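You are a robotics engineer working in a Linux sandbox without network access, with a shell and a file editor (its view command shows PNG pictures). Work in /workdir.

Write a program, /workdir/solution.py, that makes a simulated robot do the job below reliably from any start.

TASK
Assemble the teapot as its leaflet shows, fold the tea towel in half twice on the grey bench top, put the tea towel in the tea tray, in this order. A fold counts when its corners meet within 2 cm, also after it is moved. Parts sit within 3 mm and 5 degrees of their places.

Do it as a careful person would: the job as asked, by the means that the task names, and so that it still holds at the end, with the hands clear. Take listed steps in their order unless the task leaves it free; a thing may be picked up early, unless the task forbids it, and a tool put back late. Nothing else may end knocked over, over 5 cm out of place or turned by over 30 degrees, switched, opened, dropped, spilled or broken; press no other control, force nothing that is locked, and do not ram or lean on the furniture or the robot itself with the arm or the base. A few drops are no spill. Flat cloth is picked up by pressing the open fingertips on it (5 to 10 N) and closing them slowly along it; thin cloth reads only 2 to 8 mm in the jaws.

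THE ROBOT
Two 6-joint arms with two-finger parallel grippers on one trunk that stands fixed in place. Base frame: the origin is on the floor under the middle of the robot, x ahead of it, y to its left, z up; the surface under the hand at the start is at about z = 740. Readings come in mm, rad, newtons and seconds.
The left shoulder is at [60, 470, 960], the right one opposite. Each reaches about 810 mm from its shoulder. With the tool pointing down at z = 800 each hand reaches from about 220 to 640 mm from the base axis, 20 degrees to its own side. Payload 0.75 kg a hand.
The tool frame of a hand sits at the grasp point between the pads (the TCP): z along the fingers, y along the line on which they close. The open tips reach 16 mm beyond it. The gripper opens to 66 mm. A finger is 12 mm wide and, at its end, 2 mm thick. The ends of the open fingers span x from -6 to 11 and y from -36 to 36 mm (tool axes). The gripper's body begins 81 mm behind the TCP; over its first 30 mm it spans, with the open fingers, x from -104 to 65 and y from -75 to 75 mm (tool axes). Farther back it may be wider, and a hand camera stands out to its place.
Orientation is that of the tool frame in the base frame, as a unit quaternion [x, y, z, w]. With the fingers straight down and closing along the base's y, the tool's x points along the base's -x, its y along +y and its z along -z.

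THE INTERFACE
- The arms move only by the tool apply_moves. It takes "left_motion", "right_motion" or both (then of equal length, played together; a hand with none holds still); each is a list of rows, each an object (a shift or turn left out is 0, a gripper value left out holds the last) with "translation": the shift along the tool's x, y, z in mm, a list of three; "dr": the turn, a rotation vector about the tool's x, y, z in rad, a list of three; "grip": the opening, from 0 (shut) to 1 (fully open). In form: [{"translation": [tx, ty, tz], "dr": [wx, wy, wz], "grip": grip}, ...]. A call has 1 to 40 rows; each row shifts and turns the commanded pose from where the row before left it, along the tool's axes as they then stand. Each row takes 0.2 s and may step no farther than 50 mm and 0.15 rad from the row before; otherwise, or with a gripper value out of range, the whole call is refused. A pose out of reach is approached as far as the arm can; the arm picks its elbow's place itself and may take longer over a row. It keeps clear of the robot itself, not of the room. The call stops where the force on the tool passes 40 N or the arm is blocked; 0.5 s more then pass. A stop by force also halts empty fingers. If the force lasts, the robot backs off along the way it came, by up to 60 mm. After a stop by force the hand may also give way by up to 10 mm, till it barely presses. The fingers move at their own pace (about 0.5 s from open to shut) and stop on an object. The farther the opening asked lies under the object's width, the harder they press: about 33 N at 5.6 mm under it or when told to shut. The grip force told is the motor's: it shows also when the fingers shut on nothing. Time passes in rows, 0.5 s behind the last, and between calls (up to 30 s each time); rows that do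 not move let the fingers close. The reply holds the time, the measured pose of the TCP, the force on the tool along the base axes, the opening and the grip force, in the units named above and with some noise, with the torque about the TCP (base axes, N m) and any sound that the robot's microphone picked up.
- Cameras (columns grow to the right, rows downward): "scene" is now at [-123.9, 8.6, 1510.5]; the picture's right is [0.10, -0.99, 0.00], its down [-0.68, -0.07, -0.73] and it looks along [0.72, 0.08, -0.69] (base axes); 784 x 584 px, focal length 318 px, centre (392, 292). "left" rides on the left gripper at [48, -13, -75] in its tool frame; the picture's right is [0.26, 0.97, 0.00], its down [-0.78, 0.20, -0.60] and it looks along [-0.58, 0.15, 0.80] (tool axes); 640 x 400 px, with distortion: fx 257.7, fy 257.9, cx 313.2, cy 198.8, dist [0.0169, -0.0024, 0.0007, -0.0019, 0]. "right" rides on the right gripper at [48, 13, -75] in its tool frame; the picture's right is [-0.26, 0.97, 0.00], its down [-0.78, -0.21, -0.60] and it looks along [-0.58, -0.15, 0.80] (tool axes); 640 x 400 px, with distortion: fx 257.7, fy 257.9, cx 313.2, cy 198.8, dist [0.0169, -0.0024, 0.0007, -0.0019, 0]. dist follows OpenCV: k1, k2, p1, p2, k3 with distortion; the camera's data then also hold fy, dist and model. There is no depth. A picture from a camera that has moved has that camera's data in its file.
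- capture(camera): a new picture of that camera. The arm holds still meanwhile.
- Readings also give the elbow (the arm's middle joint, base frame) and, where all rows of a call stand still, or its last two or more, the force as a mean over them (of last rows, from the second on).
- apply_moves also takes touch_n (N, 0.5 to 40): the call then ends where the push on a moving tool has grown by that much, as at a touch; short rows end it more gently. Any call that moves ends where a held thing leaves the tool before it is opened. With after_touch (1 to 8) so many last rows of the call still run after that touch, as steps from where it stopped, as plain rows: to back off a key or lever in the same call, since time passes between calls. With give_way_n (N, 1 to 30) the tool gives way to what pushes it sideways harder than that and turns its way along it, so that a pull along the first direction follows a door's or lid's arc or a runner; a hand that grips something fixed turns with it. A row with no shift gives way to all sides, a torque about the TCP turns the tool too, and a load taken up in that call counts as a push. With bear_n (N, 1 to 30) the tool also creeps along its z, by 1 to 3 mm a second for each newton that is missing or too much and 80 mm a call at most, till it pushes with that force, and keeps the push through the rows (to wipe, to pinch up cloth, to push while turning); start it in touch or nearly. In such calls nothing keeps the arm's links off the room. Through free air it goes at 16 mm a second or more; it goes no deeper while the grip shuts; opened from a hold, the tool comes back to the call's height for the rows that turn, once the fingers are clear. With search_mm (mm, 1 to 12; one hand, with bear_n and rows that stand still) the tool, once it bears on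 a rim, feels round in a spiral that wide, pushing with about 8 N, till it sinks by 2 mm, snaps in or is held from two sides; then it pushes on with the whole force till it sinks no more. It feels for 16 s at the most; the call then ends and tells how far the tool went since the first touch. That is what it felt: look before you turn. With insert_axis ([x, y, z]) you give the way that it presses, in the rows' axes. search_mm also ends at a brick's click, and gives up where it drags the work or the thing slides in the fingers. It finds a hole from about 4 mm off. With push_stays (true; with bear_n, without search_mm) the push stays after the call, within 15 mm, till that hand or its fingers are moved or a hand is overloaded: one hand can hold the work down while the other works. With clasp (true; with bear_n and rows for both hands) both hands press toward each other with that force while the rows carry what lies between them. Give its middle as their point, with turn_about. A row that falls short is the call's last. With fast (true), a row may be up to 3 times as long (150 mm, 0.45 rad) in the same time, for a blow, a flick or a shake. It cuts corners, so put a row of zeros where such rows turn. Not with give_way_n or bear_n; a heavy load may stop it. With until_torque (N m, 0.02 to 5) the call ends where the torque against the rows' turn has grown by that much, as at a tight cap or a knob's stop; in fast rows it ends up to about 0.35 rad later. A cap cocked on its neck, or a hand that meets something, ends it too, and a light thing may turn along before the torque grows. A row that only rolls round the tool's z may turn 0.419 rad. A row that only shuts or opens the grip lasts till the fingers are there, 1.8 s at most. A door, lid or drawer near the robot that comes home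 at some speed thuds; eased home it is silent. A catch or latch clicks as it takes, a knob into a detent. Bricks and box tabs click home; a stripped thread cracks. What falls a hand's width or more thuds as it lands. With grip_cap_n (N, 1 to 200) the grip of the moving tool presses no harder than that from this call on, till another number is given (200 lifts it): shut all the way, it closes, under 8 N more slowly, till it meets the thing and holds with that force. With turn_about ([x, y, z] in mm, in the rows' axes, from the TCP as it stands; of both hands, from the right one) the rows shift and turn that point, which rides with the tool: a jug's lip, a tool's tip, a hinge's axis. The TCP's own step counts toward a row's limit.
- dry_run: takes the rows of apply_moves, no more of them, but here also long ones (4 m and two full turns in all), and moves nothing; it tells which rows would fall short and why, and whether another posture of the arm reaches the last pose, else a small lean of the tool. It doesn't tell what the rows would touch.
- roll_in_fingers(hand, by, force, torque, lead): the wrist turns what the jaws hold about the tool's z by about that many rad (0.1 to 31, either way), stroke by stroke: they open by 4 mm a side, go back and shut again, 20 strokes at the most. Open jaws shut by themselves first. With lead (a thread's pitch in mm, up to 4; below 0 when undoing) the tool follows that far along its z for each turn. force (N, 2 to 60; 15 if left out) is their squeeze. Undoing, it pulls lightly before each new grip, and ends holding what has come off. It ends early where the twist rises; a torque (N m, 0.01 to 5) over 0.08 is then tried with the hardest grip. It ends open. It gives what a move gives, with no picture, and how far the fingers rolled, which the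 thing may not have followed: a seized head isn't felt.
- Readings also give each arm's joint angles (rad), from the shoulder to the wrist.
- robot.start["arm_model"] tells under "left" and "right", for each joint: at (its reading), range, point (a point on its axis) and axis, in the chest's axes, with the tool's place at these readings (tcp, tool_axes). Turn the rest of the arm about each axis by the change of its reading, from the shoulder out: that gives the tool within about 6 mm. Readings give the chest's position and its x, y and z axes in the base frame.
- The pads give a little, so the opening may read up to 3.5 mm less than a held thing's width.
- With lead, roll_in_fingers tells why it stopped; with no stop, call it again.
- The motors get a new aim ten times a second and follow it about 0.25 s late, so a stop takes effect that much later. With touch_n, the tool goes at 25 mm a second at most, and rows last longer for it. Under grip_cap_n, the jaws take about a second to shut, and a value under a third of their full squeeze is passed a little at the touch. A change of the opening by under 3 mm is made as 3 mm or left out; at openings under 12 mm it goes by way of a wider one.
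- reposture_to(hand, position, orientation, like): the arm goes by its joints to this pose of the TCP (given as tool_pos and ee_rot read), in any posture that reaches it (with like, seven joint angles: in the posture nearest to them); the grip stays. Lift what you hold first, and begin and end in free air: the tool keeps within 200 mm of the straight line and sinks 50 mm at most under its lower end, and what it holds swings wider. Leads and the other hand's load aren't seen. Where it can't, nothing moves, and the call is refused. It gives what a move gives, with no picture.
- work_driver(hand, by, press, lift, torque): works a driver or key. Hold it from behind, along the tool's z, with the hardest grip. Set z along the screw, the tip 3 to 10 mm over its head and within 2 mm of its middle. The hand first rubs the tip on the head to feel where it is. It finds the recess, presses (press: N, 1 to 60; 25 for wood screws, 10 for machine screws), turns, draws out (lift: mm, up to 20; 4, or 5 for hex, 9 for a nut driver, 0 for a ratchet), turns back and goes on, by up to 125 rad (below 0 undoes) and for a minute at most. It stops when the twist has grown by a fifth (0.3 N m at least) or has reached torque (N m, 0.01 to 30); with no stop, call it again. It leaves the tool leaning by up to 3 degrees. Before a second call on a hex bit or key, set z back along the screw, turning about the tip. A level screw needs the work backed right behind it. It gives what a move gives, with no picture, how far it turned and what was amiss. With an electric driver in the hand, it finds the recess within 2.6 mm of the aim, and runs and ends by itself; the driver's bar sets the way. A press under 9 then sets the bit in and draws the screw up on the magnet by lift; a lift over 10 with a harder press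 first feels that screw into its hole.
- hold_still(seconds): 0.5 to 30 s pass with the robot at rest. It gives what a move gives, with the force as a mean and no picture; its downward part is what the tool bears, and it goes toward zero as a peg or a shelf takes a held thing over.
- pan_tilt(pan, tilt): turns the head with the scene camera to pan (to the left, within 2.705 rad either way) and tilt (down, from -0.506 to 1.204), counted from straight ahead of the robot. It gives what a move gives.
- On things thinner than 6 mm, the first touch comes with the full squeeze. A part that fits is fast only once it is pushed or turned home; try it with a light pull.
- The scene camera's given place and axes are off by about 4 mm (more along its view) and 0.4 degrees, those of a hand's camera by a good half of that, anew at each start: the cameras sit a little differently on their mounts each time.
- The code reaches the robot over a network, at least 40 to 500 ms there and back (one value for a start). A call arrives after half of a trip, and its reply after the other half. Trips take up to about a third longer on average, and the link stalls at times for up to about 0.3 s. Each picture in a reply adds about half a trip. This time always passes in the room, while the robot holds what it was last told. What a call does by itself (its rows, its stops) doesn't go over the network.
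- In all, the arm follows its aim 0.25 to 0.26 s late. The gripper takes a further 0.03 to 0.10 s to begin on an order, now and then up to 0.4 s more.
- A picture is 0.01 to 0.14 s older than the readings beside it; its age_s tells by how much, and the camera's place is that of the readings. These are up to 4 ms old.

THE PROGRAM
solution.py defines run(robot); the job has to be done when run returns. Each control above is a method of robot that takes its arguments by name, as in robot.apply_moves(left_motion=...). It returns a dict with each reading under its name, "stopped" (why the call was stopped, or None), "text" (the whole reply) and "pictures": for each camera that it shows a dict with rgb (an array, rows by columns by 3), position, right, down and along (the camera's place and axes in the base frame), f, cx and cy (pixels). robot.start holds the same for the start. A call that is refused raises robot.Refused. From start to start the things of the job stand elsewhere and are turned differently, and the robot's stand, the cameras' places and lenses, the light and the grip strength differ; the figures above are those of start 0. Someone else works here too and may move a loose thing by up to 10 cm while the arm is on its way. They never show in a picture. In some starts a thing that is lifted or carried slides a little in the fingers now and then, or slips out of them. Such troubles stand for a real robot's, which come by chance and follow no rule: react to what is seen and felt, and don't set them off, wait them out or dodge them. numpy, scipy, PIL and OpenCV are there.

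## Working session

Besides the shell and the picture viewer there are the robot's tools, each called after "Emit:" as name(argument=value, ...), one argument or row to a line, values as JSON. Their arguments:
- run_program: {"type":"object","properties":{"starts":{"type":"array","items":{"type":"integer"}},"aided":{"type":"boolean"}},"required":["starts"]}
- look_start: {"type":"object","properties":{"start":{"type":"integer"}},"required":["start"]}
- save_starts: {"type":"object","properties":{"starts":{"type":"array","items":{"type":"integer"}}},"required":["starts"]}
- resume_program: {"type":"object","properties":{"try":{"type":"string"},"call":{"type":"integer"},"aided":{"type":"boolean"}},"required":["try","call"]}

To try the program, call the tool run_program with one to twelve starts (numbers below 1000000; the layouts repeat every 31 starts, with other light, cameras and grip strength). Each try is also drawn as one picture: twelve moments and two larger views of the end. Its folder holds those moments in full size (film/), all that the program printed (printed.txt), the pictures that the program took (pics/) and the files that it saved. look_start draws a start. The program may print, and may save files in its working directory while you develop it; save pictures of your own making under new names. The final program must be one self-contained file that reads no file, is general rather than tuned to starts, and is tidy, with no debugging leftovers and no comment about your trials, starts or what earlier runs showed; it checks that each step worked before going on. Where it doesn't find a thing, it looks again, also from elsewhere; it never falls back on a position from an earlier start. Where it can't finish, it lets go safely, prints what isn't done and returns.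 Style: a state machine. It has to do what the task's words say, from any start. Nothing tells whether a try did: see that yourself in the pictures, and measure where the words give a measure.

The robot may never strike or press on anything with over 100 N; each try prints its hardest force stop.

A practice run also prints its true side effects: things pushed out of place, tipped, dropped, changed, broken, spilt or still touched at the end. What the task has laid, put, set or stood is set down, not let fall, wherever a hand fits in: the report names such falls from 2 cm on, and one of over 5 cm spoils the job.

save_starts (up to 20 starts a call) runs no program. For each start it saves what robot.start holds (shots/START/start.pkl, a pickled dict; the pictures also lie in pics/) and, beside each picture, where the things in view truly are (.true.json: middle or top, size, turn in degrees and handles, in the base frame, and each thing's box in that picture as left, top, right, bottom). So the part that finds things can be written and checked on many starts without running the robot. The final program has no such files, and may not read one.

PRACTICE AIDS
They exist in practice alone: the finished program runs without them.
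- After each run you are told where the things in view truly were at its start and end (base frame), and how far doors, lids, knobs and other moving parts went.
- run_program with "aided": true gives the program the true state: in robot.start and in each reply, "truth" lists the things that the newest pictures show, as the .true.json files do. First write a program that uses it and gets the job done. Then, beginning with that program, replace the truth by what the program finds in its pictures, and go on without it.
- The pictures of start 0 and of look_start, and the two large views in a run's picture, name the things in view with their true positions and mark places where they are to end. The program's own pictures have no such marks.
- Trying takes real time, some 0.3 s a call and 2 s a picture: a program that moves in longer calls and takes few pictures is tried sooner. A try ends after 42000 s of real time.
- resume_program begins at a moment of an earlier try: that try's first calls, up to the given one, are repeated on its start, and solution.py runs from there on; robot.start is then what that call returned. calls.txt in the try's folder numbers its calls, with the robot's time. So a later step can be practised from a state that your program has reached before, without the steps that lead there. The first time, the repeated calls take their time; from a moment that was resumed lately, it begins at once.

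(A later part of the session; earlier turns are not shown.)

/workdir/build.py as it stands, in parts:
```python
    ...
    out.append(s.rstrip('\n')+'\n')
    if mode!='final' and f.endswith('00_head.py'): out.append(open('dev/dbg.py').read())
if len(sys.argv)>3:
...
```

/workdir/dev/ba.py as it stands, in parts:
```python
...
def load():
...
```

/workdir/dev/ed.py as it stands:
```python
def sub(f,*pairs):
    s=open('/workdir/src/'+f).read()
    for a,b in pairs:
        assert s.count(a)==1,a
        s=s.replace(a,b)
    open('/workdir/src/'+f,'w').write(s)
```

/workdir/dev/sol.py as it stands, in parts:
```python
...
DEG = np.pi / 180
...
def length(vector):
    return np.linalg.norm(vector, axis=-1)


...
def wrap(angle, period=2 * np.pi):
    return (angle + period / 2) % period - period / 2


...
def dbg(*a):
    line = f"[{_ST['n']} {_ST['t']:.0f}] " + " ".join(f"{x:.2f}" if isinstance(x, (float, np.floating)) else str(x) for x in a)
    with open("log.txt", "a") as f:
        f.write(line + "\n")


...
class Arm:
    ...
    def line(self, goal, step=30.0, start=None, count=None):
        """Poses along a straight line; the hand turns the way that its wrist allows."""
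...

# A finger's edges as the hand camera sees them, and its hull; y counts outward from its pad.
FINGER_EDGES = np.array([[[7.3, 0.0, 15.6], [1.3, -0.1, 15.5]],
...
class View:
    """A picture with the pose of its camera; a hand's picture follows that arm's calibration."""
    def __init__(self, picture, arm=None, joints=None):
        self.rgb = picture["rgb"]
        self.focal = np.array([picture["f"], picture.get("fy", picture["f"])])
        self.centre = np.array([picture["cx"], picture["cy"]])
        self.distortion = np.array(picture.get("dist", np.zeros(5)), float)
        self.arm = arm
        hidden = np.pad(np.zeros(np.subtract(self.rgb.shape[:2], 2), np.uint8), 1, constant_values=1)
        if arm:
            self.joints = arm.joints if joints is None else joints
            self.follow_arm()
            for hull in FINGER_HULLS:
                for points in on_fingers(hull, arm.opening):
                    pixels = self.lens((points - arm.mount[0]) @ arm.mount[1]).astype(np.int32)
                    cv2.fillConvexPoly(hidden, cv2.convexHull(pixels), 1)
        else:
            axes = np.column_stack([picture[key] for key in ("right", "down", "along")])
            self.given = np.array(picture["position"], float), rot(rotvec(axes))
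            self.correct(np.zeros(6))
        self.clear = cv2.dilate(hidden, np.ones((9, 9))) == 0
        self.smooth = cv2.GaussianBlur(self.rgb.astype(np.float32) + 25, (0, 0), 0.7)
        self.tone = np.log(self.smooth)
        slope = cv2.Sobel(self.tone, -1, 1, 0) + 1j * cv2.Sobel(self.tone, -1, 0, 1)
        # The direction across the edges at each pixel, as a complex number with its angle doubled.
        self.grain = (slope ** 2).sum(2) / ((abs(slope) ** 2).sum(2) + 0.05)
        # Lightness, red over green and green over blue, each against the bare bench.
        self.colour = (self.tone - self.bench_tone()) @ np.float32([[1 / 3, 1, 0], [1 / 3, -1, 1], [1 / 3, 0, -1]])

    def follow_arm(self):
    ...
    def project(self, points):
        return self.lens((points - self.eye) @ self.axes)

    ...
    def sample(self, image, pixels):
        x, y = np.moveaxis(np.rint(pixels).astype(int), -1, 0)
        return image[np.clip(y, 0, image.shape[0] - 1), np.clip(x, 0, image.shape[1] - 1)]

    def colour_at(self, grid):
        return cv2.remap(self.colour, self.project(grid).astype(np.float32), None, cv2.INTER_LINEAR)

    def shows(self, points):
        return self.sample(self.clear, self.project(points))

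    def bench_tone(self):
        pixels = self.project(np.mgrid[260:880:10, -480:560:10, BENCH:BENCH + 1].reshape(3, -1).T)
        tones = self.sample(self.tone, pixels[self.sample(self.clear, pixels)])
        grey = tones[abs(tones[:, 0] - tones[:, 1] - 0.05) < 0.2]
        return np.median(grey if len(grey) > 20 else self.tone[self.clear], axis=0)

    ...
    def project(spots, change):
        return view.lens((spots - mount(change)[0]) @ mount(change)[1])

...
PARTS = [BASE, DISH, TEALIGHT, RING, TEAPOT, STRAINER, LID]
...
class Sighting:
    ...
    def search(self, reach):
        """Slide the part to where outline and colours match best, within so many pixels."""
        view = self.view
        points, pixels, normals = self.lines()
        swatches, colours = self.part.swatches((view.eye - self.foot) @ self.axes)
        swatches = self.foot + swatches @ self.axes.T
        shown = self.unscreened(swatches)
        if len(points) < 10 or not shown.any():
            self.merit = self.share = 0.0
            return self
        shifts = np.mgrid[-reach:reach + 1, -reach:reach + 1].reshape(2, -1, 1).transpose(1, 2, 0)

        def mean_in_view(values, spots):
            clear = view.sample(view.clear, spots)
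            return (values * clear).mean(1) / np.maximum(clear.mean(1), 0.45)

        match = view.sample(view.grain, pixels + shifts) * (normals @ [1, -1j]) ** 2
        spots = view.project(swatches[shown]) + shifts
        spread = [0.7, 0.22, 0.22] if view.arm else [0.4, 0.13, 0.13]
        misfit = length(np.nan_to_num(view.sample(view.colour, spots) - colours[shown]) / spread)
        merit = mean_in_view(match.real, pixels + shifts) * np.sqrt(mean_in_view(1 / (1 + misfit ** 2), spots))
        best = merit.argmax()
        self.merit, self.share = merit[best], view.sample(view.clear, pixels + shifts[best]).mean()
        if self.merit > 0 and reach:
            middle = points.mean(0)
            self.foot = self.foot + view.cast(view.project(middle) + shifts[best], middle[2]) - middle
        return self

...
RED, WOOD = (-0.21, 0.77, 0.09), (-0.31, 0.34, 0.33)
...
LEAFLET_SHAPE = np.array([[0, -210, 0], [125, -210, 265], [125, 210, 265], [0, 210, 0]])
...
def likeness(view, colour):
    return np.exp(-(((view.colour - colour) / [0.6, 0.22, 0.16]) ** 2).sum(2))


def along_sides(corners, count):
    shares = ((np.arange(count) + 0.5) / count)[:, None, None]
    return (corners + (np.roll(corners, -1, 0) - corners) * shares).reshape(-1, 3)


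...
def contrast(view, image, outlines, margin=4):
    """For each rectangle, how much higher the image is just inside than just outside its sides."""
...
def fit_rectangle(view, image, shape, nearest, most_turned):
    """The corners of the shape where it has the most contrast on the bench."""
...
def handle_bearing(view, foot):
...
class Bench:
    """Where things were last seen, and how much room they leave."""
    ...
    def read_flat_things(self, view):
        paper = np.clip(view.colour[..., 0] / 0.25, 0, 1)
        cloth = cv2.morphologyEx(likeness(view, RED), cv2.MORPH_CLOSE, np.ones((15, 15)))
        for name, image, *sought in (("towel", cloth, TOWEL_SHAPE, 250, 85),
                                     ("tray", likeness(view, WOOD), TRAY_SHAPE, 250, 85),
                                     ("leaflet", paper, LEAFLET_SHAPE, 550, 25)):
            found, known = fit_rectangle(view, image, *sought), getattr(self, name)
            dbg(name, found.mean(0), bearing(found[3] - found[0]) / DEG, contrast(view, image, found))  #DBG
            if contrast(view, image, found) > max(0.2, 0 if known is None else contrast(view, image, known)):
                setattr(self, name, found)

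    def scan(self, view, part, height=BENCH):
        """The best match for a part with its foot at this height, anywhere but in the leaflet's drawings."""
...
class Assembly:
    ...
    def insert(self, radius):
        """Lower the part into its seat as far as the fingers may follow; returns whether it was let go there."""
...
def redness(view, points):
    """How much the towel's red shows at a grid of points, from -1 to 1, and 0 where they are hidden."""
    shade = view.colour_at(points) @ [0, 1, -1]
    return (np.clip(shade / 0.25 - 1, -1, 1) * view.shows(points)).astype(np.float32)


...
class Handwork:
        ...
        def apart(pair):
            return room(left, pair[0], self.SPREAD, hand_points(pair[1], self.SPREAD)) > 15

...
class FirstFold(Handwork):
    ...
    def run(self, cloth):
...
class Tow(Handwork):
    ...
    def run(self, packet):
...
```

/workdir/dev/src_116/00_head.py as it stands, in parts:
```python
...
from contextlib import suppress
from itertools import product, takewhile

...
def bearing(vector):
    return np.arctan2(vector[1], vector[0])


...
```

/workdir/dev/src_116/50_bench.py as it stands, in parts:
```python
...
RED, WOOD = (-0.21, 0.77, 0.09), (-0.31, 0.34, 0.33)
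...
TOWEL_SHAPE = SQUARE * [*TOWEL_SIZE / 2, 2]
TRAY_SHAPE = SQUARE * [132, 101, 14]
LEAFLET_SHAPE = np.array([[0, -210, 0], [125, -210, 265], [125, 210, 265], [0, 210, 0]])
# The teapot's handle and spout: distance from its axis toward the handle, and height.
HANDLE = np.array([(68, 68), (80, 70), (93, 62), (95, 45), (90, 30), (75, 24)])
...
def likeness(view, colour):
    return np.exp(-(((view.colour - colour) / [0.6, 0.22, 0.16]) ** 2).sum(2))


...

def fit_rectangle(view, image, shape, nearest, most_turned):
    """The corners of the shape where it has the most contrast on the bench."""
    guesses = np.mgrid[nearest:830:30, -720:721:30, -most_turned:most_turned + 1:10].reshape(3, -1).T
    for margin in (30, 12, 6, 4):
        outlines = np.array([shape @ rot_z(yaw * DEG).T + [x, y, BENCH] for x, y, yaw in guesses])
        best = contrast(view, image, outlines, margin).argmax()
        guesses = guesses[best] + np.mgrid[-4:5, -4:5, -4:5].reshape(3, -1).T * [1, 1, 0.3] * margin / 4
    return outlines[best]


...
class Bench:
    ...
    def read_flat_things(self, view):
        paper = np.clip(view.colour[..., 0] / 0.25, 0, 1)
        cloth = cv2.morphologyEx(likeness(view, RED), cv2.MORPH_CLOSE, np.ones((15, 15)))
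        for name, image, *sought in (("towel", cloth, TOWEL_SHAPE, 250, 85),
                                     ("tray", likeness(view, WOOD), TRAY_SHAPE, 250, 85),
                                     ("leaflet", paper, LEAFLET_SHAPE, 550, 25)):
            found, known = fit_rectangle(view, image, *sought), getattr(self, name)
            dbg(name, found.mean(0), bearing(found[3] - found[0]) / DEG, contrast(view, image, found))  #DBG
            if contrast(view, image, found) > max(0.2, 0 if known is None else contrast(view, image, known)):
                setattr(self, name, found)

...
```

View /tmp/m.png

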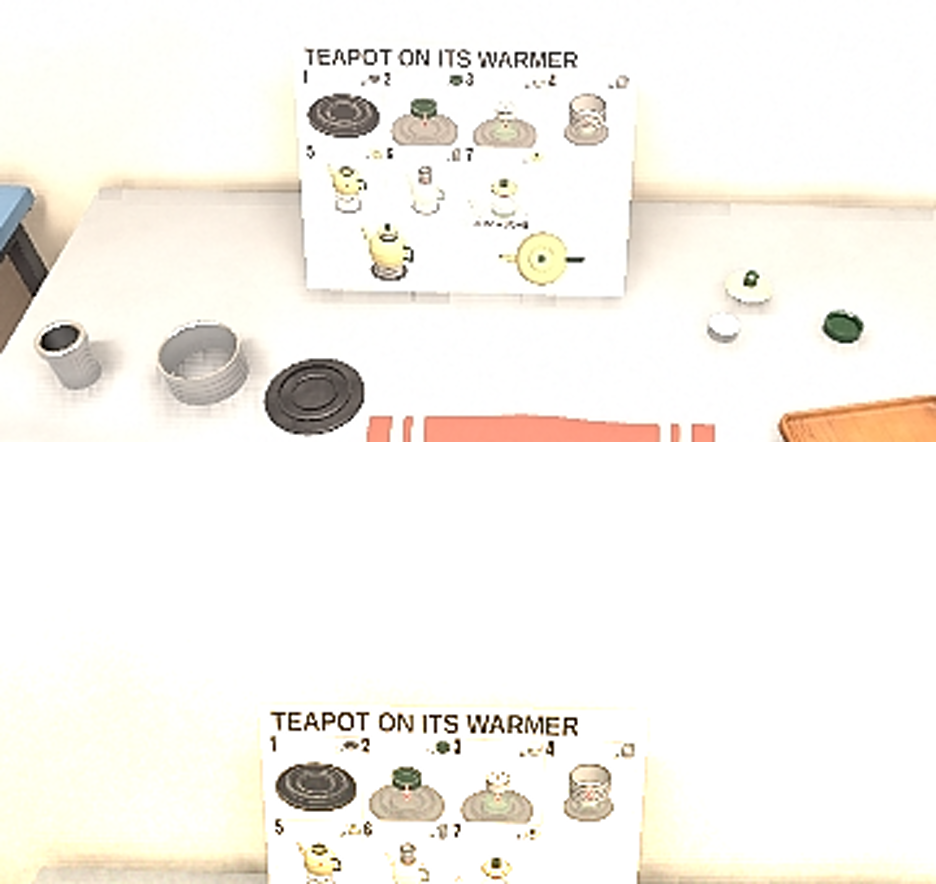

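```bash
cd /workdir/dev && python - <<'E'
from ed import sub
sub('20_view.py',('''# A finger's edges as the hand camera sees them''','''# Turns the logarithms of red, green and blue into a colour: lightness, red over green, and green over blue.
TO_COLOUR = np.float32([[1 / 3, 1, 0], [1 / 3, -1, 1], [1 / 3, 0, -1]])
# A finger's edges as the hand camera sees them'''),
('''        # Lightness, red over green and green over blue, each against the bare bench.
        self.colour = (self.tone - self.bench_tone()) @ np.float32([[1 / 3, 1, 0], [1 / 3, -1, 1], [1 / 3, 0, -1]])
''','''        # Colours are taken against that of the bare bench.
        bench = self.bench_tone()
        self.colour, self.headroom = (self.tone - bench) @ TO_COLOUR, np.log(255 + 25) - bench
'''),
('''    def shows(self, points):''','''    def clipped(self, colour):
        """What is left of a colour in a picture that may be overexposed."""
        return colour - np.maximum(np.nan_to_num(colour) @ np.linalg.inv(TO_COLOUR) - self.headroom, 0) @ TO_COLOUR

    def shows(self, points):'''))
sub('30_parts.py',("view.sample(view.colour, spots) - colours[shown])","view.sample(view.colour, spots) - view.clipped(colours[shown]))"))
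sub('50_bench.py',("((view.colour - colour) / [0.6","((view.colour - view.clipped(colour)) / [0.6"),
('''def along_sides(''','''def paper(view):
    """Where the picture is lighter than the bench. As far as both are overexposed, print tells them apart."""
    glare, lightness = max(1 - view.headroom.mean() / 0.25, 0), view.colour[..., 0]
    ink = np.minimum(cv2.morphologyEx(lightness, cv2.MORPH_BLACKHAT, np.ones((9, 9))) / 0.3, 1)
    return np.clip(lightness / 0.25 + glare, 0, 1) + glare * cv2.morphologyEx(ink, cv2.MORPH_CLOSE, np.ones((25, 25)))


def along_sides('''),
('''        paper = np.clip(view.colour[..., 0] / 0.25, 0, 1)
''',''),('("leaflet", paper,','("leaflet", paper(view),'))
sub('80_cloth.py',('''    shade = view.colour_at(points) @ [0, 1, -1]
    return (np.clip(shade / 0.25 - 1, -1, 1) * view.shows(points)).astype(np.float32)''','''    share = (view.colour_at(points) @ [0, 1, -1]) / (view.clipped(RED) @ [0, 1, -1])
    return (np.clip(share / 0.37 - 1, -1, 1) * view.shows(points)).astype(np.float32)'''))
E
cd .. && python build.py lib && cat > dev/glare_t.py <<'E'
import sys,json,glob,os;sys.path.insert(0,'/workdir/dev')
from sol import *
import sol
sol.dbg=lambda *a:None
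from multiprocessing import Pool
def pic(f,level=None):
    d=json.load(open(f[:-4]+'.json'));d['rgb']=cv2.imread(f)[...,::-1]
    if level:
        g=level/(np.exp(View(d).bench_tone())-25).mean();d['rgb']=np.clip(d['rgb']*g,0,255).astype(np.uint8)
    return d
LEVELS=eval(sys.argv[1]);PARTS_TOO=len(sys.argv)>3
def look(F,level):
    view=View(pic(F[1],level));b=Bench();b.read_flat_things(view);o={n:getattr(b,n) for n in('towel','tray','leaflet')}
    if PARTS_TOO and b.leaflet is not None:
        o['parts']=[(s.foot,s.merit) for s in(b.scan(view,p) for p in PARTS)];o['handle']=handle_bearing(view,o['parts'][4][0])
    return o
def one(run):
    F=sorted(glob.glob(run+'/pics/*_scene.png'));r=look(F,None);line=run[5:]
    for l in LEVELS:
        o=look(F,l);line+=f' |{l}:'+' '.join('--' if o[n] is None else f'{length(o[n]-r[n]).max():.0f}' for n in('towel','tray','leaflet'))
        if 'parts' in o:
            line+=f' h{wrap(o["handle"]-r["handle"])/DEG:.0f} min{min(m for _,m in o["parts"]):.2f}'+''.join(f' {p.name[-4:]}:{length(a[0]-b[0]):.0f}/{a[1]:.2f}' for p,a,b in zip(PARTS,o['parts'],r['parts']) if length(a[0]-b[0])>3 or a[1]<0.45)
    return line
if __name__=='__main__':
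    with Pool(2) as p:
        for l in p.imap(one,sorted(glob.glob('runs/'+sys.argv[2]))): print(l,flush=True)
E
time python dev/glare_t.py "[60,215,240,270,310]" "11[46]_*"
```

```text
114_start1060 |60:5 5 0 |215:3 0 0 |240:3 0 3 |270:4 0 2 |310:12 4 --
114_start1061 |60:10 7 32 |215:8 4 0 |240:0 4 3 |270:0 5 3 |310:-- 363 --
114_start1062 |60:5 4 0 |215:3 3 13 |240:3 3 22 |270:3 3 66 |310:0 4 --
114_start1063 |60:3 0 5 |215:7 3 1 |240:7 3 6 |270:7 3 7 |310:7 412 11
114_start1064 |60:0 5 0 |215:7 3 4 |240:7 3 2 |270:7 3 0 |310:7 312 48
114_start1065 |60:5 5 8 |215:19 4 11 |240:19 5 9 |270:19 3 63 |310:18 3 72
114_start1066 |60:14 5 0 |215:7 4 26 |240:7 4 31 |270:7 4 27 |310:11 2 145
114_start1067 |60:19 7 0 |215:11 10 9 |240:11 10 3 |270:11 5 7 |310:6 5 --
114_start1068 |60:5 7 0 |215:6 3 6 |240:6 3 9 |270:6 5 58 |310:0 4 63
114_start1069 |60:6 4 0 |215:2 3 3 |240:2 11 8 |270:2 11 34 |310:2 317 38
114_start1070 |60:8 7 17 |215:14 0 2 |240:14 0 5 |270:14 2 10 |310:7 0 38
114_start1071 |60:4 3 0 |215:5 2 3 |240:5 2 3 |270:5 2 2 |310:11 3 --
116_start1072 |60:2 0 0 |215:8 0 2 |240:4 0 2 |270:4 0 2 |310:5 0 54
116_start1073 |60:0 3 5 |215:10 0 11 |240:10 0 9 |270:10 3 9 |310:0 0 --
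116_start1074 |60:8 3 0 |215:2 0 0 |240:2 3 0 |270:2 3 0 |310:2 2 19
116_start1075 |60:0 6 0 |215:8 3 6 |240:8 3 5 |270:8 3 6 |310:8 1 6
116_start1076 |60:-- 3 -- |215:7 0 49 |240:0 0 44 |270:0 2 0 |310:0 5 --
116_start1077 |60:10 4 2 |215:1 3 9 |240:1 3 3 |270:1 6 3 |310:4 6 --
116_start1078 |60:3 0 0 |215:0 2 0 |240:0 2 0 |270:0 2 29 |310:0 2 --
116_start1079 |60:3 6 0 |215:8 2 2 |240:8 2 7 |270:8 3 52 |310:5 2 119
116_start1080 |60:5 3 0 |215:5 2 6 |240:5 2 6 |270:5 5 54 |310:0 2 38
116_start1081 |60:7 3 0 |215:8 3 3 |240:8 3 4 |270:9 2 49 |310:11 527 51
116_start1082 |60:12 3 0 |215:0 2 0 |240:0 2 5 |270:0 2 7 |310:12 2 --
116_start1083 |60:0 4 2 |215:7 3 2 |240:7 3 3 |270:7 4 53 |310:7 3 81
real	0m57.418s
user	1m41.585s
sys	0m6.889s
```

```bash
cd /workdir && cat > dev/glare_v.py <<'E'
import sys;a=sys.argv[:];sys.argv=['','[]'];sys.path.insert(0,'/workdir/dev')
from glare_t import *
T=[]
for r in a[2:]:
    F=sorted(glob.glob(f'runs/*_start{r}/pics/*_scene.png'));b0=Bench();b0.read_flat_things(View(pic(F[1])))
    v=View(pic(F[1],int(a[1])));f=fit_rectangle(v,paper(v),LEAFLET_SHAPE,550,25);c=v.project(b0.leaflet.mean(0)).astype(int);row=[]
    print(r,(f-b0.leaflet)[[0,3],:2].round().ravel(),contrast(v,paper(v),f).round(2),contrast(v,paper(v),b0.leaflet).round(2))
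    for im in(v.rgb[...,::-1].copy(),cv2.cvtColor((paper(v)*127).astype(np.uint8),cv2.COLOR_GRAY2BGR)):
        cv2.polylines(im,[v.project(f).astype(np.int32)],True,(0,0,255));row.append(im[c[1]-70:c[1]+70,c[0]-100:c[0]+100])
    T.append(np.vstack(row))
cv2.imwrite('/tmp/m.png',cv2.resize(np.hstack(T),None,fx=1.5,fy=1.5))
E
python dev/glare_v.py 270 1062 1065 1079 1083
```

```text
1062 [-64.   1. -17.  -1.] 0.27 0.14
1065 [-61.  -8. -14.  -4.] 0.32 0.28
1079 [-51.  10.   6.   8.] 0.33 0.34
1083 [-50.  12.  -4.   3.] 0.37 0.42
```

View /tmp/m.png

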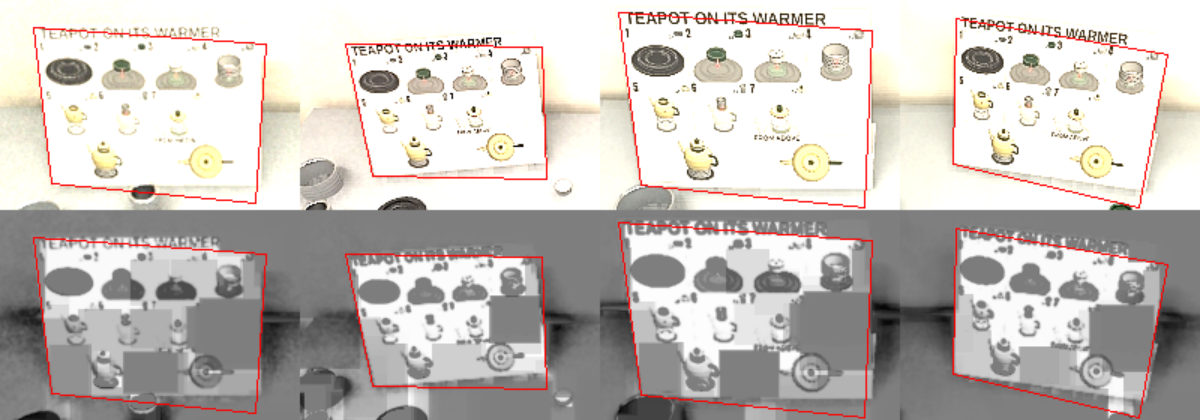

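```bash
cd /workdir && cat > dev/leaf_r.py <<'E'
import sys;sys.argv=['','[]'];sys.path.insert(0,'/workdir/dev')
from glare_t import *
A=[]
for r in sorted(glob.glob('runs/11[46]_*')):
    if '1076' in r: continue
    F=sorted(glob.glob(r+'/pics/*_scene.png'));b=Bench();v=View(pic(F[1]));b.read_flat_things(v);L=b.leaflet
    t,s=np.mgrid[1.1:-0.1:600j,-0.1:1.1:840j]
    g=L[3]+s[...,None]*(L[0]-L[3])+t[...,None]*(L[2]-L[3])
    A.append(cv2.remap(v.rgb[...,::-1].copy(),v.project(g).astype(np.float32),None,cv2.INTER_CUBIC))
im=np.median(A,0).astype(np.uint8)
for k in range(11):
    cv2.line(im,(70+70*k,0),(70+70*k,600),(255,0,0),1);cv2.line(im,(0,50+50*k),(840,50+50*k),(255,0,0),1)
cv2.imwrite('/tmp/m.png',im)
E
python dev/leaf_r.py
```

```text
(no output)
```

View /tmp/m.png

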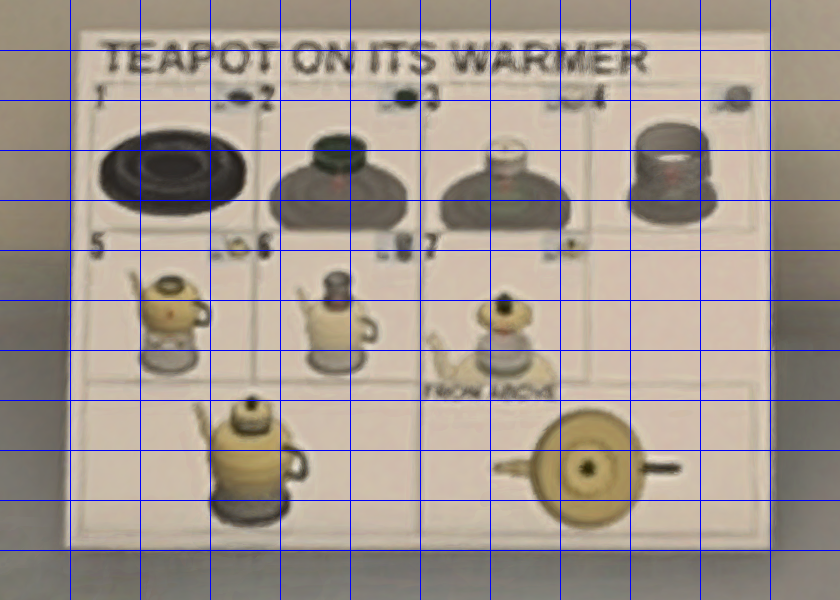

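```bash
cd /workdir && grep -l "leaflet" shots/*/pics/000_scene.true.json | head -3; python - <<'E'
import json,glob
for f in glob.glob('shots/*/pics/*.true.json'):
    d=json.load(open(f));d=d if isinstance(d,list) else d.get('things',d)
    for t in d:
        if 'leaflet' in str(t): print(f,t if isinstance(t,dict) else d[t]);raise SystemExit
E
cd dev && python - <<'E'
from ed import sub
sub('50_bench.py',('''def paper(view):
    """Where the picture is lighter than the bench. As far as both are overexposed, print tells them apart."""
    glare, lightness = max(1 - view.headroom.mean() / 0.25, 0), view.colour[..., 0]
    ink = np.minimum(cv2.morphologyEx(lightness, cv2.MORPH_BLACKHAT, np.ones((9, 9))) / 0.3, 1)
    return np.clip(lightness / 0.25 + glare, 0, 1) + glare * cv2.morphologyEx(ink, cv2.MORPH_CLOSE, np.ones((25, 25)))


''',''),
('''[125, -210, 265], [125, 210, 265], [0, 210, 0]])
''','''[145, -210, 265], [145, 210, 265], [0, 210, 0]])
# The middles of the leaflet's words and drawings, in hundredths of its width and height.
LEAFLET_PRINT = np.array([(15, 95), (45, 95), (70, 95), (14, 71), (38, 66), (62, 65), (86, 70),
                          (14, 42), (38, 38), (62, 39), (26, 14), (74, 15)])
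'''),
('''def fit_rectangle(view, image, shape, nearest, most_turned):
    """The corners of the shape where it has the most contrast on the bench."""
''','''def leaflet_match(view, outlines, margin=4):
    """For each rectangle, how like the leaflet it is; overexposed, only its print tells it from the bench."""
    ink = np.minimum(cv2.morphologyEx(view.tone[..., 2], cv2.MORPH_BLACKHAT, np.ones((35, 35))) / 0.4, 1)
    fine, coarse = (cv2.GaussianBlur(ink, (0, 0), blur) for blur in (2 + margin / 10, 12))
    left, right, top = np.moveaxis(outlines[..., [3, 0, 2], :], -2, 0)
    marks = np.array([left + ((right - left) * u + (top - left) * v) / 100 for u, v in LEAFLET_PRINT])
    paper = np.clip((view.colour[..., 0] - min(view.headroom.mean(), 0.25)) / 0.25 + 1, 0, 1)
    return contrast(view, paper, outlines, margin) + view.sample(fine - coarse, view.project(marks)).mean(0)


def fit_rectangle(match, shape, nearest, most_turned):
    """The corners of the shape where it matches best on the bench."""
'''),("best = contrast(view, image, outlines, margin).argmax()","best = match(outlines, margin).argmax()"),
('''        for name, image, *sought in (("towel", cloth, TOWEL_SHAPE, 250, 85),
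                                     ("tray", likeness(view, WOOD), TRAY_SHAPE, 250, 85),
                                     ("leaflet", paper(view), LEAFLET_SHAPE, 550, 25)):
            found, known = fit_rectangle(view, image, *sought), getattr(self, name)
            dbg(name, found.mean(0), bearing(found[3] - found[0]) / DEG, contrast(view, image, found))  #DBG
            if contrast(view, image, found) > max(0.2, 0 if known is None else contrast(view, image, known)):
''','''        for name, match, *sought in (("towel", partial(contrast, view, cloth), TOWEL_SHAPE, 250, 85),
                                     ("tray", partial(contrast, view, likeness(view, WOOD)), TRAY_SHAPE, 250, 85),
                                     ("leaflet", partial(leaflet_match, view), LEAFLET_SHAPE, 550, 25)):
            found, known = fit_rectangle(match, *sought), getattr(self, name)
            dbg(name, found.mean(0), bearing(found[3] - found[0]) / DEG, match(found))  #DBG
            if match(found) > max(0.2, 0 if known is None else match(known)):
'''))
sub('00_head.py',("from itertools import","from functools import partial\nfrom itertools import"))
E
cd .. && python build.py lib && python dev/leaf_r.py && time python dev/glare_t.py "[60,215,240,270,310]" "11[46]_*"
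```

```text
shots/10/pics/000_scene.true.json
shots/11/pics/000_scene.true.json
shots/12/pics/000_scene.true.json
shots/2014/pics/000_scene.true.json {'name': 'teapot leaflet', 'centre': [769.0, 193.0, 873.0], 'size': [420.0, 193.0, 265.0], 'yaw': -90.0, 'tilt': 0, 'foot_top_z': [740.0, 1005.0], 'box': [213, 104, 391, 231]}
114_start1060 |60:5 5 3 |215:3 0 3 |240:3 0 2 |270:4 0 -- |310:12 4 --
114_start1061 |60:10 7 3 |215:8 4 2 |240:0 4 3 |270:0 5 233 |310:-- 363 237
114_start1062 |60:5 4 0 |215:3 3 0 |240:3 3 0 |270:3 3 2 |310:0 4 --
114_start1063 |60:3 0 0 |215:7 3 2 |240:7 3 2 |270:7 3 223 |310:7 412 223
114_start1064 |60:0 5 0 |215:7 3 4 |240:7 3 3 |270:7 3 0 |310:7 312 --
114_start1065 |60:5 5 8 |215:19 4 0 |240:19 5 4 |270:19 3 191 |310:18 3 192
114_start1066 |60:14 5 0 |215:7 4 3 |240:7 4 3 |270:7 4 293 |310:11 2 --
114_start1067 |60:19 7 0 |215:11 10 2 |240:11 10 2 |270:11 5 -- |310:6 5 253
114_start1068 |60:5 7 2 |215:6 3 5 |240:6 3 4 |270:6 5 530 |310:0 4 239
114_start1069 |60:6 4 0 |215:2 3 0 |240:2 11 3 |270:2 11 29 |310:2 317 --
114_start1070 |60:8 7 2 |215:14 0 2 |240:14 0 2 |270:14 2 210 |310:7 0 207
114_start1071 |60:4 3 0 |215:5 2 2 |240:5 2 2 |270:5 2 -- |310:11 3 241
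116_start1072 |60:2 0 0 |215:8 0 3 |240:4 0 2 |270:4 0 -- |310:5 0 257
116_start1073 |60:0 3 0 |215:10 0 0 |240:10 0 2 |270:10 3 245 |310:0 0 255
116_start1074 |60:8 3 0 |215:2 0 3 |240:2 3 4 |270:2 3 268 |310:2 2 274
116_start1075 |60:0 6 0 |215:8 3 0 |240:8 3 2 |270:8 3 239 |310:8 1 236multiprocessing.pool.RemoteTraceback: 
"""
Traceback (most recent call last):
  File "/workdir/dev/glare_t.py", line 20, in one
    o=look(F,l);line+=f' |{l}:'+' '.join('--' if o[n] is None else f'{length(o[n]-r[n]).max():.0f}' for n in('towel','tray','leaflet'))
                                ~~~~~~~~^^^^^^^^^^^^^^^^^^^^^^^^^^^^^^^^^^^^^^^^^^^^^^^^^^^^^^^^^^^^^^^^^^^^^^^^^^^^^^^^^^^^^^^^^^^^^^^
  File "/workdir/dev/glare_t.py", line 20, in <genexpr>
    o=look(F,l);line+=f' |{l}:'+' '.join('--' if o[n] is None else f'{length(o[n]-r[n]).max():.0f}' for n in('towel','tray','leaflet'))
                                                                             ~~~~^~~~~
TypeError: unsupported operand type(s) for -: 'float' and 'NoneType'
"""

The above exception was the direct cause of the following exception:

Traceback (most recent call last):
  File "/workdir/dev/glare_t.py", line 26, in <module>
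    for l in p.imap(one,sorted(glob.glob('runs/'+sys.argv[2]))): print(l,flush=True)
             ~~~~~~^^^^^^^^^^^^^^^^^^^^^^^^^^^^^^^^^^^^^^^^^^^^
TypeError: unsupported operand type(s) for -: 'float' and 'NoneType'

real	0m44.428s
user	1m19.123s
sys	0m5.201s
```

View /tmp/m.png

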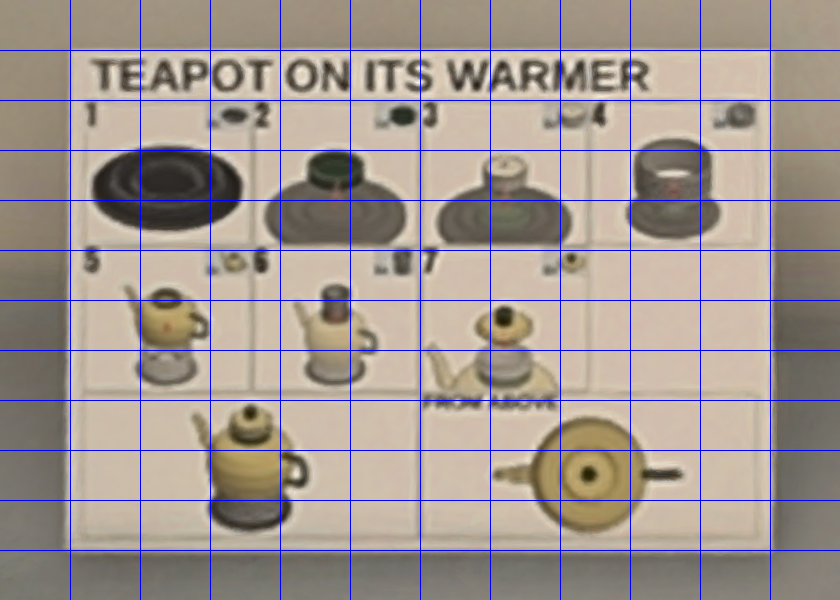

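```bash
cd /workdir/dev && python - <<'E'
from ed import sub
sub('50_bench.py',('''    paper = np.clip((view.colour[..., 0] - min(view.headroom.mean(), 0.25)) / 0.25 + 1, 0, 1)
    return contrast(view, paper, outlines, margin) + view.sample(fine - coarse, view.project(marks)).mean(0)
''','''    paper = contrast(view, np.clip(view.colour[..., 0] / 0.25, 0, 1), outlines, margin)
    return paper + 2 * view.sample(fine - coarse, view.project(marks)).mean(0)
'''),("(14, 71), (38, 66), (62, 65), (86, 70)","(14, 72), (38, 68), (62, 67), (86, 71)"))
E
cd .. && python build.py lib && sed -i 's/^    if PARTS_TOO and/    o["m"]=leaflet_match(view,b.leaflet) if b.leaflet is not None else 0\n&/; s/^        if .parts. in o:/        line+=f" ({o[chr(109)]:.2f})"\n&/' dev/glare_t.py && time python dev/glare_t.py "[60,240,270,310]" "11[46]_*"
```

```text
114_start1060 |60:5 5 0 (1.76) |240:3 0 5 (0.92) |270:4 0 15 (0.61) |310:12 4 9 (0.42)
114_start1061 |60:10 7 3 (1.63) |240:0 4 3 (1.13) |270:0 5 3 (0.87) |310:-- 363 12 (0.63)
114_start1062 |60:5 4 0 (1.81) |240:3 3 2 (1.08) |270:3 3 18 (0.77) |310:0 4 21 (0.57)
114_start1063 |60:3 0 0 (1.78) |240:7 3 5 (1.06) |270:7 3 7 (0.78) |310:7 412 10 (0.60)
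114_start1064 |60:0 5 0 (1.43) |240:7 3 7 (1.06) |270:7 3 13 (0.85) |310:7 312 19 (0.68)
114_start1065 |60:5 5 0 (1.57) |240:19 5 10 (0.98) |270:19 3 22 (0.83) |310:18 3 20 (0.66)
114_start1066 |60:14 5 2 (1.73) |240:7 4 2 (1.10) |270:7 4 12 (0.77) |310:11 2 13 (0.57)
114_start1067 |60:19 7 0 (1.72) |240:11 10 3 (1.03) |270:11 5 24 (0.75) |310:6 5 27 (0.54)
114_start1068 |60:5 7 2 (1.63) |240:6 3 4 (1.01) |270:6 5 25 (0.81) |310:0 4 20 (0.63)
114_start1069 |60:6 4 0 (1.60) |240:2 11 0 (1.14) |270:2 11 6 (0.92) |310:2 317 22 (0.76)
114_start1070 |60:8 7 4 (1.82) |240:14 0 9 (0.97) |270:14 2 26 (0.70) |310:7 0 15 (0.54)
114_start1071 |60:4 3 0 (1.68) |240:5 2 3 (0.95) |270:5 2 25 (0.66) |310:11 3 15 (0.46)
116_start1072 |60:2 0 0 (1.72) |240:4 0 2 (1.04) |270:4 0 7 (0.76) |310:5 0 7 (0.60)
116_start1073 |60:0 3 0 (1.76) |240:10 0 4 (1.06) |270:10 3 14 (0.77) |310:0 0 11 (0.58)
116_start1074 |60:8 3 0 (1.65) |240:2 3 6 (1.04) |270:2 3 18 (0.75) |310:2 2 15 (0.57)
116_start1075 |60:0 6 0 (1.74) |240:8 3 6 (1.00) |270:8 3 19 (0.72) |310:8 1 11 (0.53)
116_start1076 |60:-- 3 0 (0.66) |240:0 0 0 (0.79) |270:0 2 8 (0.69) |310:0 5 8 (0.50)
116_start1077 |60:10 4 5 (1.72) |240:1 3 5 (1.01) |270:1 6 8 (0.69) |310:4 6 9 (0.49)
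116_start1078 |60:3 0 0 (1.57) |240:0 2 7 (1.00) |270:0 2 15 (0.70) |310:0 2 19 (0.48)
116_start1079 |60:3 6 0 (1.74) |240:8 2 3 (0.99) |270:8 3 24 (0.74) |310:5 2 15 (0.59)
116_start1080 |60:5 3 0 (1.81) |240:5 2 5 (1.10) |270:5 5 17 (0.82) |310:0 2 19 (0.66)
116_start1081 |60:7 3 0 (1.71) |240:8 3 3 (1.09) |270:9 2 9 (0.84) |310:11 527 14 (0.66)
116_start1082 |60:12 3 0 (1.68) |240:0 2 3 (0.94) |270:0 2 13 (0.66) |310:12 2 13 (0.46)
116_start1083 |60:0 4 0 (1.78) |240:7 3 4 (1.10) |270:7 4 16 (0.83) |310:7 3 16 (0.68)
real	0m55.190s
user	1m37.409s
sys	0m6.691s
```

Emit:
save_starts(
  starts=[2020,2021,2022,2023,2024,2025,2026,2027,2028,2029,2030,2031,2032,2033,2034,2035,2036,2037,2038,2039],
)

```text
shots/2020: start.pkl, pics/000_scene.true.json, pics/000_right.true.json, pics/000_left.true.json
shots/2021: start.pkl, pics/000_scene.true.json, pics/000_right.true.json, pics/000_left.true.json
shots/2022: start.pkl, pics/000_scene.true.json, pics/000_right.true.json, pics/000_left.true.json
shots/2023: start.pkl, pics/000_scene.true.json, pics/000_right.true.json, pics/000_left.true.json
shots/2024: start.pkl, pics/000_scene.true.json, pics/000_right.true.json, pics/000_left.true.json
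shots/2025: start.pkl, pics/000_scene.true.json, pics/000_right.true.json, pics/000_left.true.json
shots/2026: start.pkl, pics/000_scene.true.json, pics/000_right.true.json, pics/000_left.true.json
shots/2027: start.pkl, pics/000_scene.true.json, pics/000_right.true.json, pics/000_left.true.json
shots/2028: start.pkl, pics/000_scene.true.json, pics/000_right.true.json, pics/000_left.true.json
shots/2029: start.pkl, pics/000_scene.true.json, pics/000_right.true.json, pics/000_left.true.json
shots/2030: start.pkl, pics/000_scene.true.json, pics/000_right.true.json, pics/000_left.true.json
shots/2031: start.pkl, pics/000_scene.true.json, pics/000_right.true.json, pics/000_left.true.json
shots/2032: start.pkl, pics/000_scene.true.json, pics/000_right.true.json, pics/000_left.true.json
shots/2033: start.pkl, pics/000_scene.true.json, pics/000_right.true.json, pics/000_left.true.json
shots/2034: start.pkl, pics/000_scene.true.json, pics/000_right.true.json, pics/000_left.true.json
shots/2035: start.pkl, pics/000_scene.true.json, pics/000_right.true.json, pics/000_left.true.json
shots/2036: start.pkl, pics/000_scene.true.json, pics/000_right.true.json, pics/000_left.true.json
shots/2037: start.pkl, pics/000_scene.true.json, pics/000_right.true.json, pics/000_left.true.json
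shots/2038: start.pkl, pics/000_scene.true.json, pics/000_right.true.json, pics/000_left.true.json
shots/2039: start.pkl, pics/000_scene.true.json, pics/000_right.true.json, pics/000_left.true.json
```

Emit:
save_starts(
  starts=[2040,2041,2042,2043,2044,2045,2046,2047,2048,2049,2050,2051,2052,2053,2054,2055,2056,2057,2058,2059],
)

```text
shots/2040: start.pkl, pics/000_scene.true.json, pics/000_right.true.json, pics/000_left.true.json
shots/2041: start.pkl, pics/000_scene.true.json, pics/000_right.true.json, pics/000_left.true.json
shots/2042: start.pkl, pics/000_scene.true.json, pics/000_right.true.json, pics/000_left.true.json
shots/2043: start.pkl, pics/000_scene.true.json, pics/000_right.true.json, pics/000_left.true.json
shots/2044: start.pkl, pics/000_scene.true.json, pics/000_right.true.json, pics/000_left.true.json
shots/2045: start.pkl, pics/000_scene.true.json, pics/000_right.true.json, pics/000_left.true.json
shots/2046: start.pkl, pics/000_scene.true.json, pics/000_right.true.json, pics/000_left.true.json
shots/2047: start.pkl, pics/000_scene.true.json, pics/000_right.true.json, pics/000_left.true.json
shots/2048: start.pkl, pics/000_scene.true.json, pics/000_right.true.json, pics/000_left.true.json
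shots/2049: start.pkl, pics/000_scene.true.json, pics/000_right.true.json, pics/000_left.true.json
shots/2050: start.pkl, pics/000_scene.true.json, pics/000_right.true.json, pics/000_left.true.json
shots/2051: start.pkl, pics/000_scene.true.json, pics/000_right.true.json, pics/000_left.true.json
shots/2052: start.pkl, pics/000_scene.true.json, pics/000_right.true.json, pics/000_left.true.json
shots/2053: start.pkl, pics/000_scene.true.json, pics/000_right.true.json, pics/000_left.true.json
shots/2054: start.pkl, pics/000_scene.true.json, pics/000_right.true.json, pics/000_left.true.json
shots/2055: start.pkl, pics/000_scene.true.json, pics/000_right.true.json, pics/000_left.true.json
shots/2056: start.pkl, pics/000_scene.true.json, pics/000_right.true.json, pics/000_left.true.json
shots/2057: start.pkl, pics/000_scene.true.json, pics/000_right.true.json, pics/000_left.true.json
shots/2058: start.pkl, pics/000_scene.true.json, pics/000_right.true.json, pics/000_left.true.json
shots/2059: start.pkl, pics/000_scene.true.json, pics/000_right.true.json, pics/000_left.true.json
```

Emit:
save_starts(
  starts=[2060,2061,2062,2063,2064,2065,2066,2067,2068,2069,2070,2071,2072,2073,2074,2075,2076,2077,2078,2079],
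)

```text
shots/2060: start.pkl, pics/000_scene.true.json, pics/000_right.true.json, pics/000_left.true.json
shots/2061: start.pkl, pics/000_scene.true.json, pics/000_right.true.json, pics/000_left.true.json
shots/2062: start.pkl, pics/000_scene.true.json, pics/000_right.true.json, pics/000_left.true.json
shots/2063: start.pkl, pics/000_scene.true.json, pics/000_right.true.json, pics/000_left.true.json
shots/2064: start.pkl, pics/000_scene.true.json, pics/000_right.true.json, pics/000_left.true.json
shots/2065: start.pkl, pics/000_scene.true.json, pics/000_right.true.json, pics/000_left.true.json
shots/2066: start.pkl, pics/000_scene.true.json, pics/000_right.true.json, pics/000_left.true.json
shots/2067: start.pkl, pics/000_scene.true.json, pics/000_right.true.json, pics/000_left.true.json
shots/2068: start.pkl, pics/000_scene.true.json, pics/000_right.true.json, pics/000_left.true.json
shots/2069: start.pkl, pics/000_scene.true.json, pics/000_right.true.json, pics/000_left.true.json
shots/2070: start.pkl, pics/000_scene.true.json, pics/000_right.true.json, pics/000_left.true.json
shots/2071: start.pkl, pics/000_scene.true.json, pics/000_right.true.json, pics/000_left.true.json
shots/2072: start.pkl, pics/000_scene.true.json, pics/000_right.true.json, pics/000_left.true.json
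shots/2073: start.pkl, pics/000_scene.true.json, pics/000_right.true.json, pics/000_left.true.json
shots/2074: start.pkl, pics/000_scene.true.json, pics/000_right.true.json, pics/000_left.true.json
shots/2075: start.pkl, pics/000_scene.true.json, pics/000_right.true.json, pics/000_left.true.json
shots/2076: start.pkl, pics/000_scene.true.json, pics/000_right.true.json, pics/000_left.true.json
shots/2077: start.pkl, pics/000_scene.true.json, pics/000_right.true.json, pics/000_left.true.json
shots/2078: start.pkl, pics/000_scene.true.json, pics/000_right.true.json, pics/000_left.true.json
shots/2079: start.pkl, pics/000_scene.true.json, pics/000_right.true.json, pics/000_left.true.json
```

Emit:
save_starts(
  starts=[2080,2081,2082,2083,2084,2085,2086,2087,2088,2089,2090,2091,2092,2093,2094,2095,2096,2097,2098,2099],
)

```text
shots/2080: start.pkl, pics/000_scene.true.json, pics/000_right.true.json, pics/000_left.true.json
shots/2081: start.pkl, pics/000_scene.true.json, pics/000_right.true.json, pics/000_left.true.json
shots/2082: start.pkl, pics/000_scene.true.json, pics/000_right.true.json, pics/000_left.true.json
shots/2083: start.pkl, pics/000_scene.true.json, pics/000_right.true.json, pics/000_left.true.json
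shots/2084: start.pkl, pics/000_scene.true.json, pics/000_right.true.json, pics/000_left.true.json
shots/2085: start.pkl, pics/000_scene.true.json, pics/000_right.true.json, pics/000_left.true.json
shots/2086: start.pkl, pics/000_scene.true.json, pics/000_right.true.json, pics/000_left.true.json
shots/2087: start.pkl, pics/000_scene.true.json, pics/000_right.true.json, pics/000_left.true.json
shots/2088: start.pkl, pics/000_scene.true.json, pics/000_right.true.json, pics/000_left.true.json
shots/2089: start.pkl, pics/000_scene.true.json, pics/000_right.true.json, pics/000_left.true.json
shots/2090: start.pkl, pics/000_scene.true.json, pics/000_right.true.json, pics/000_left.true.json
shots/2091: start.pkl, pics/000_scene.true.json, pics/000_right.true.json, pics/000_left.true.json
shots/2092: start.pkl, pics/000_scene.true.json, pics/000_right.true.json, pics/000_left.true.json
shots/2093: start.pkl, pics/000_scene.true.json, pics/000_right.true.json, pics/000_left.true.json
shots/2094: start.pkl, pics/000_scene.true.json, pics/000_right.true.json, pics/000_left.true.json
shots/2095: start.pkl, pics/000_scene.true.json, pics/000_right.true.json, pics/000_left.true.json
shots/2096: start.pkl, pics/000_scene.true.json, pics/000_right.true.json, pics/000_left.true.json
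shots/2097: start.pkl, pics/000_scene.true.json, pics/000_right.true.json, pics/000_left.true.json
shots/2098: start.pkl, pics/000_scene.true.json, pics/000_right.true.json, pics/000_left.true.json
shots/2099: start.pkl, pics/000_scene.true.json, pics/000_right.true.json, pics/000_left.true.json
```

Emit:
save_starts(
  starts=[2100,2101,2102,2103,2104,2105,2106,2107,2108,2109,2110,2111,2112,2113,2114,2115,2116,2117,2118,2119],
)

```text
shots/2100: start.pkl, pics/000_scene.true.json, pics/000_right.true.json, pics/000_left.true.json
shots/2101: start.pkl, pics/000_scene.true.json, pics/000_right.true.json, pics/000_left.true.json
shots/2102: start.pkl, pics/000_scene.true.json, pics/000_right.true.json, pics/000_left.true.json
shots/2103: start.pkl, pics/000_scene.true.json, pics/000_right.true.json, pics/000_left.true.json
shots/2104: start.pkl, pics/000_scene.true.json, pics/000_right.true.json, pics/000_left.true.json
shots/2105: start.pkl, pics/000_scene.true.json, pics/000_right.true.json, pics/000_left.true.json
shots/2106: start.pkl, pics/000_scene.true.json, pics/000_right.true.json, pics/000_left.true.json
shots/2107: start.pkl, pics/000_scene.true.json, pics/000_right.true.json, pics/000_left.true.json
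shots/2108: start.pkl, pics/000_scene.true.json, pics/000_right.true.json, pics/000_left.true.json
shots/2109: start.pkl, pics/000_scene.true.json, pics/000_right.true.json, pics/000_left.true.json
shots/2110: start.pkl, pics/000_scene.true.json, pics/000_right.true.json, pics/000_left.true.json
shots/2111: start.pkl, pics/000_scene.true.json, pics/000_right.true.json, pics/000_left.true.json
shots/2112: start.pkl, pics/000_scene.true.json, pics/000_right.true.json, pics/000_left.true.json
shots/2113: start.pkl, pics/000_scene.true.json, pics/000_right.true.json, pics/000_left.true.json
shots/2114: start.pkl, pics/000_scene.true.json, pics/000_right.true.json, pics/000_left.true.json
shots/2115: start.pkl, pics/000_scene.true.json, pics/000_right.true.json, pics/000_left.true.json
shots/2116: start.pkl, pics/000_scene.true.json, pics/000_right.true.json, pics/000_left.true.json
shots/2117: start.pkl, pics/000_scene.true.json, pics/000_right.true.json, pics/000_left.true.json
shots/2118: start.pkl, pics/000_scene.true.json, pics/000_right.true.json, pics/000_left.true.json
shots/2119: start.pkl, pics/000_scene.true.json, pics/000_right.true.json, pics/000_left.true.json
```

Emit:
save_starts(
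  starts=[2120,2121,2122,2123,2124,2125,2126,2127,2128,2129,2130,2131,2132,2133,2134,2135,2136,2137,2138,2139],
)

```text
shots/2120: start.pkl, pics/000_scene.true.json, pics/000_right.true.json, pics/000_left.true.json
shots/2121: start.pkl, pics/000_scene.true.json, pics/000_right.true.json, pics/000_left.true.json
shots/2122: start.pkl, pics/000_scene.true.json, pics/000_right.true.json, pics/000_left.true.json
shots/2123: start.pkl, pics/000_scene.true.json, pics/000_right.true.json, pics/000_left.true.json
shots/2124: start.pkl, pics/000_scene.true.json, pics/000_right.true.json, pics/000_left.true.json
shots/2125: start.pkl, pics/000_scene.true.json, pics/000_right.true.json, pics/000_left.true.json
shots/2126: start.pkl, pics/000_scene.true.json, pics/000_right.true.json, pics/000_left.true.json
shots/2127: start.pkl, pics/000_scene.true.json, pics/000_right.true.json, pics/000_left.true.json
shots/2128: start.pkl, pics/000_scene.true.json, pics/000_right.true.json, pics/000_left.true.json
shots/2129: start.pkl, pics/000_scene.true.json, pics/000_right.true.json, pics/000_left.true.json
shots/2130: start.pkl, pics/000_scene.true.json, pics/000_right.true.json, pics/000_left.true.json
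shots/2131: start.pkl, pics/000_scene.true.json, pics/000_right.true.json, pics/000_left.true.json
shots/2132: start.pkl, pics/000_scene.true.json, pics/000_right.true.json, pics/000_left.true.json
shots/2133: start.pkl, pics/000_scene.true.json, pics/000_right.true.json, pics/000_left.true.json
shots/2134: start.pkl, pics/000_scene.true.json, pics/000_right.true.json, pics/000_left.true.json
shots/2135: start.pkl, pics/000_scene.true.json, pics/000_right.true.json, pics/000_left.true.json
shots/2136: start.pkl, pics/000_scene.true.json, pics/000_right.true.json, pics/000_left.true.json
shots/2137: start.pkl, pics/000_scene.true.json, pics/000_right.true.json, pics/000_left.true.json
shots/2138: start.pkl, pics/000_scene.true.json, pics/000_right.true.json, pics/000_left.true.json
shots/2139: start.pkl, pics/000_scene.true.json, pics/000_right.true.json, pics/000_left.true.json
```

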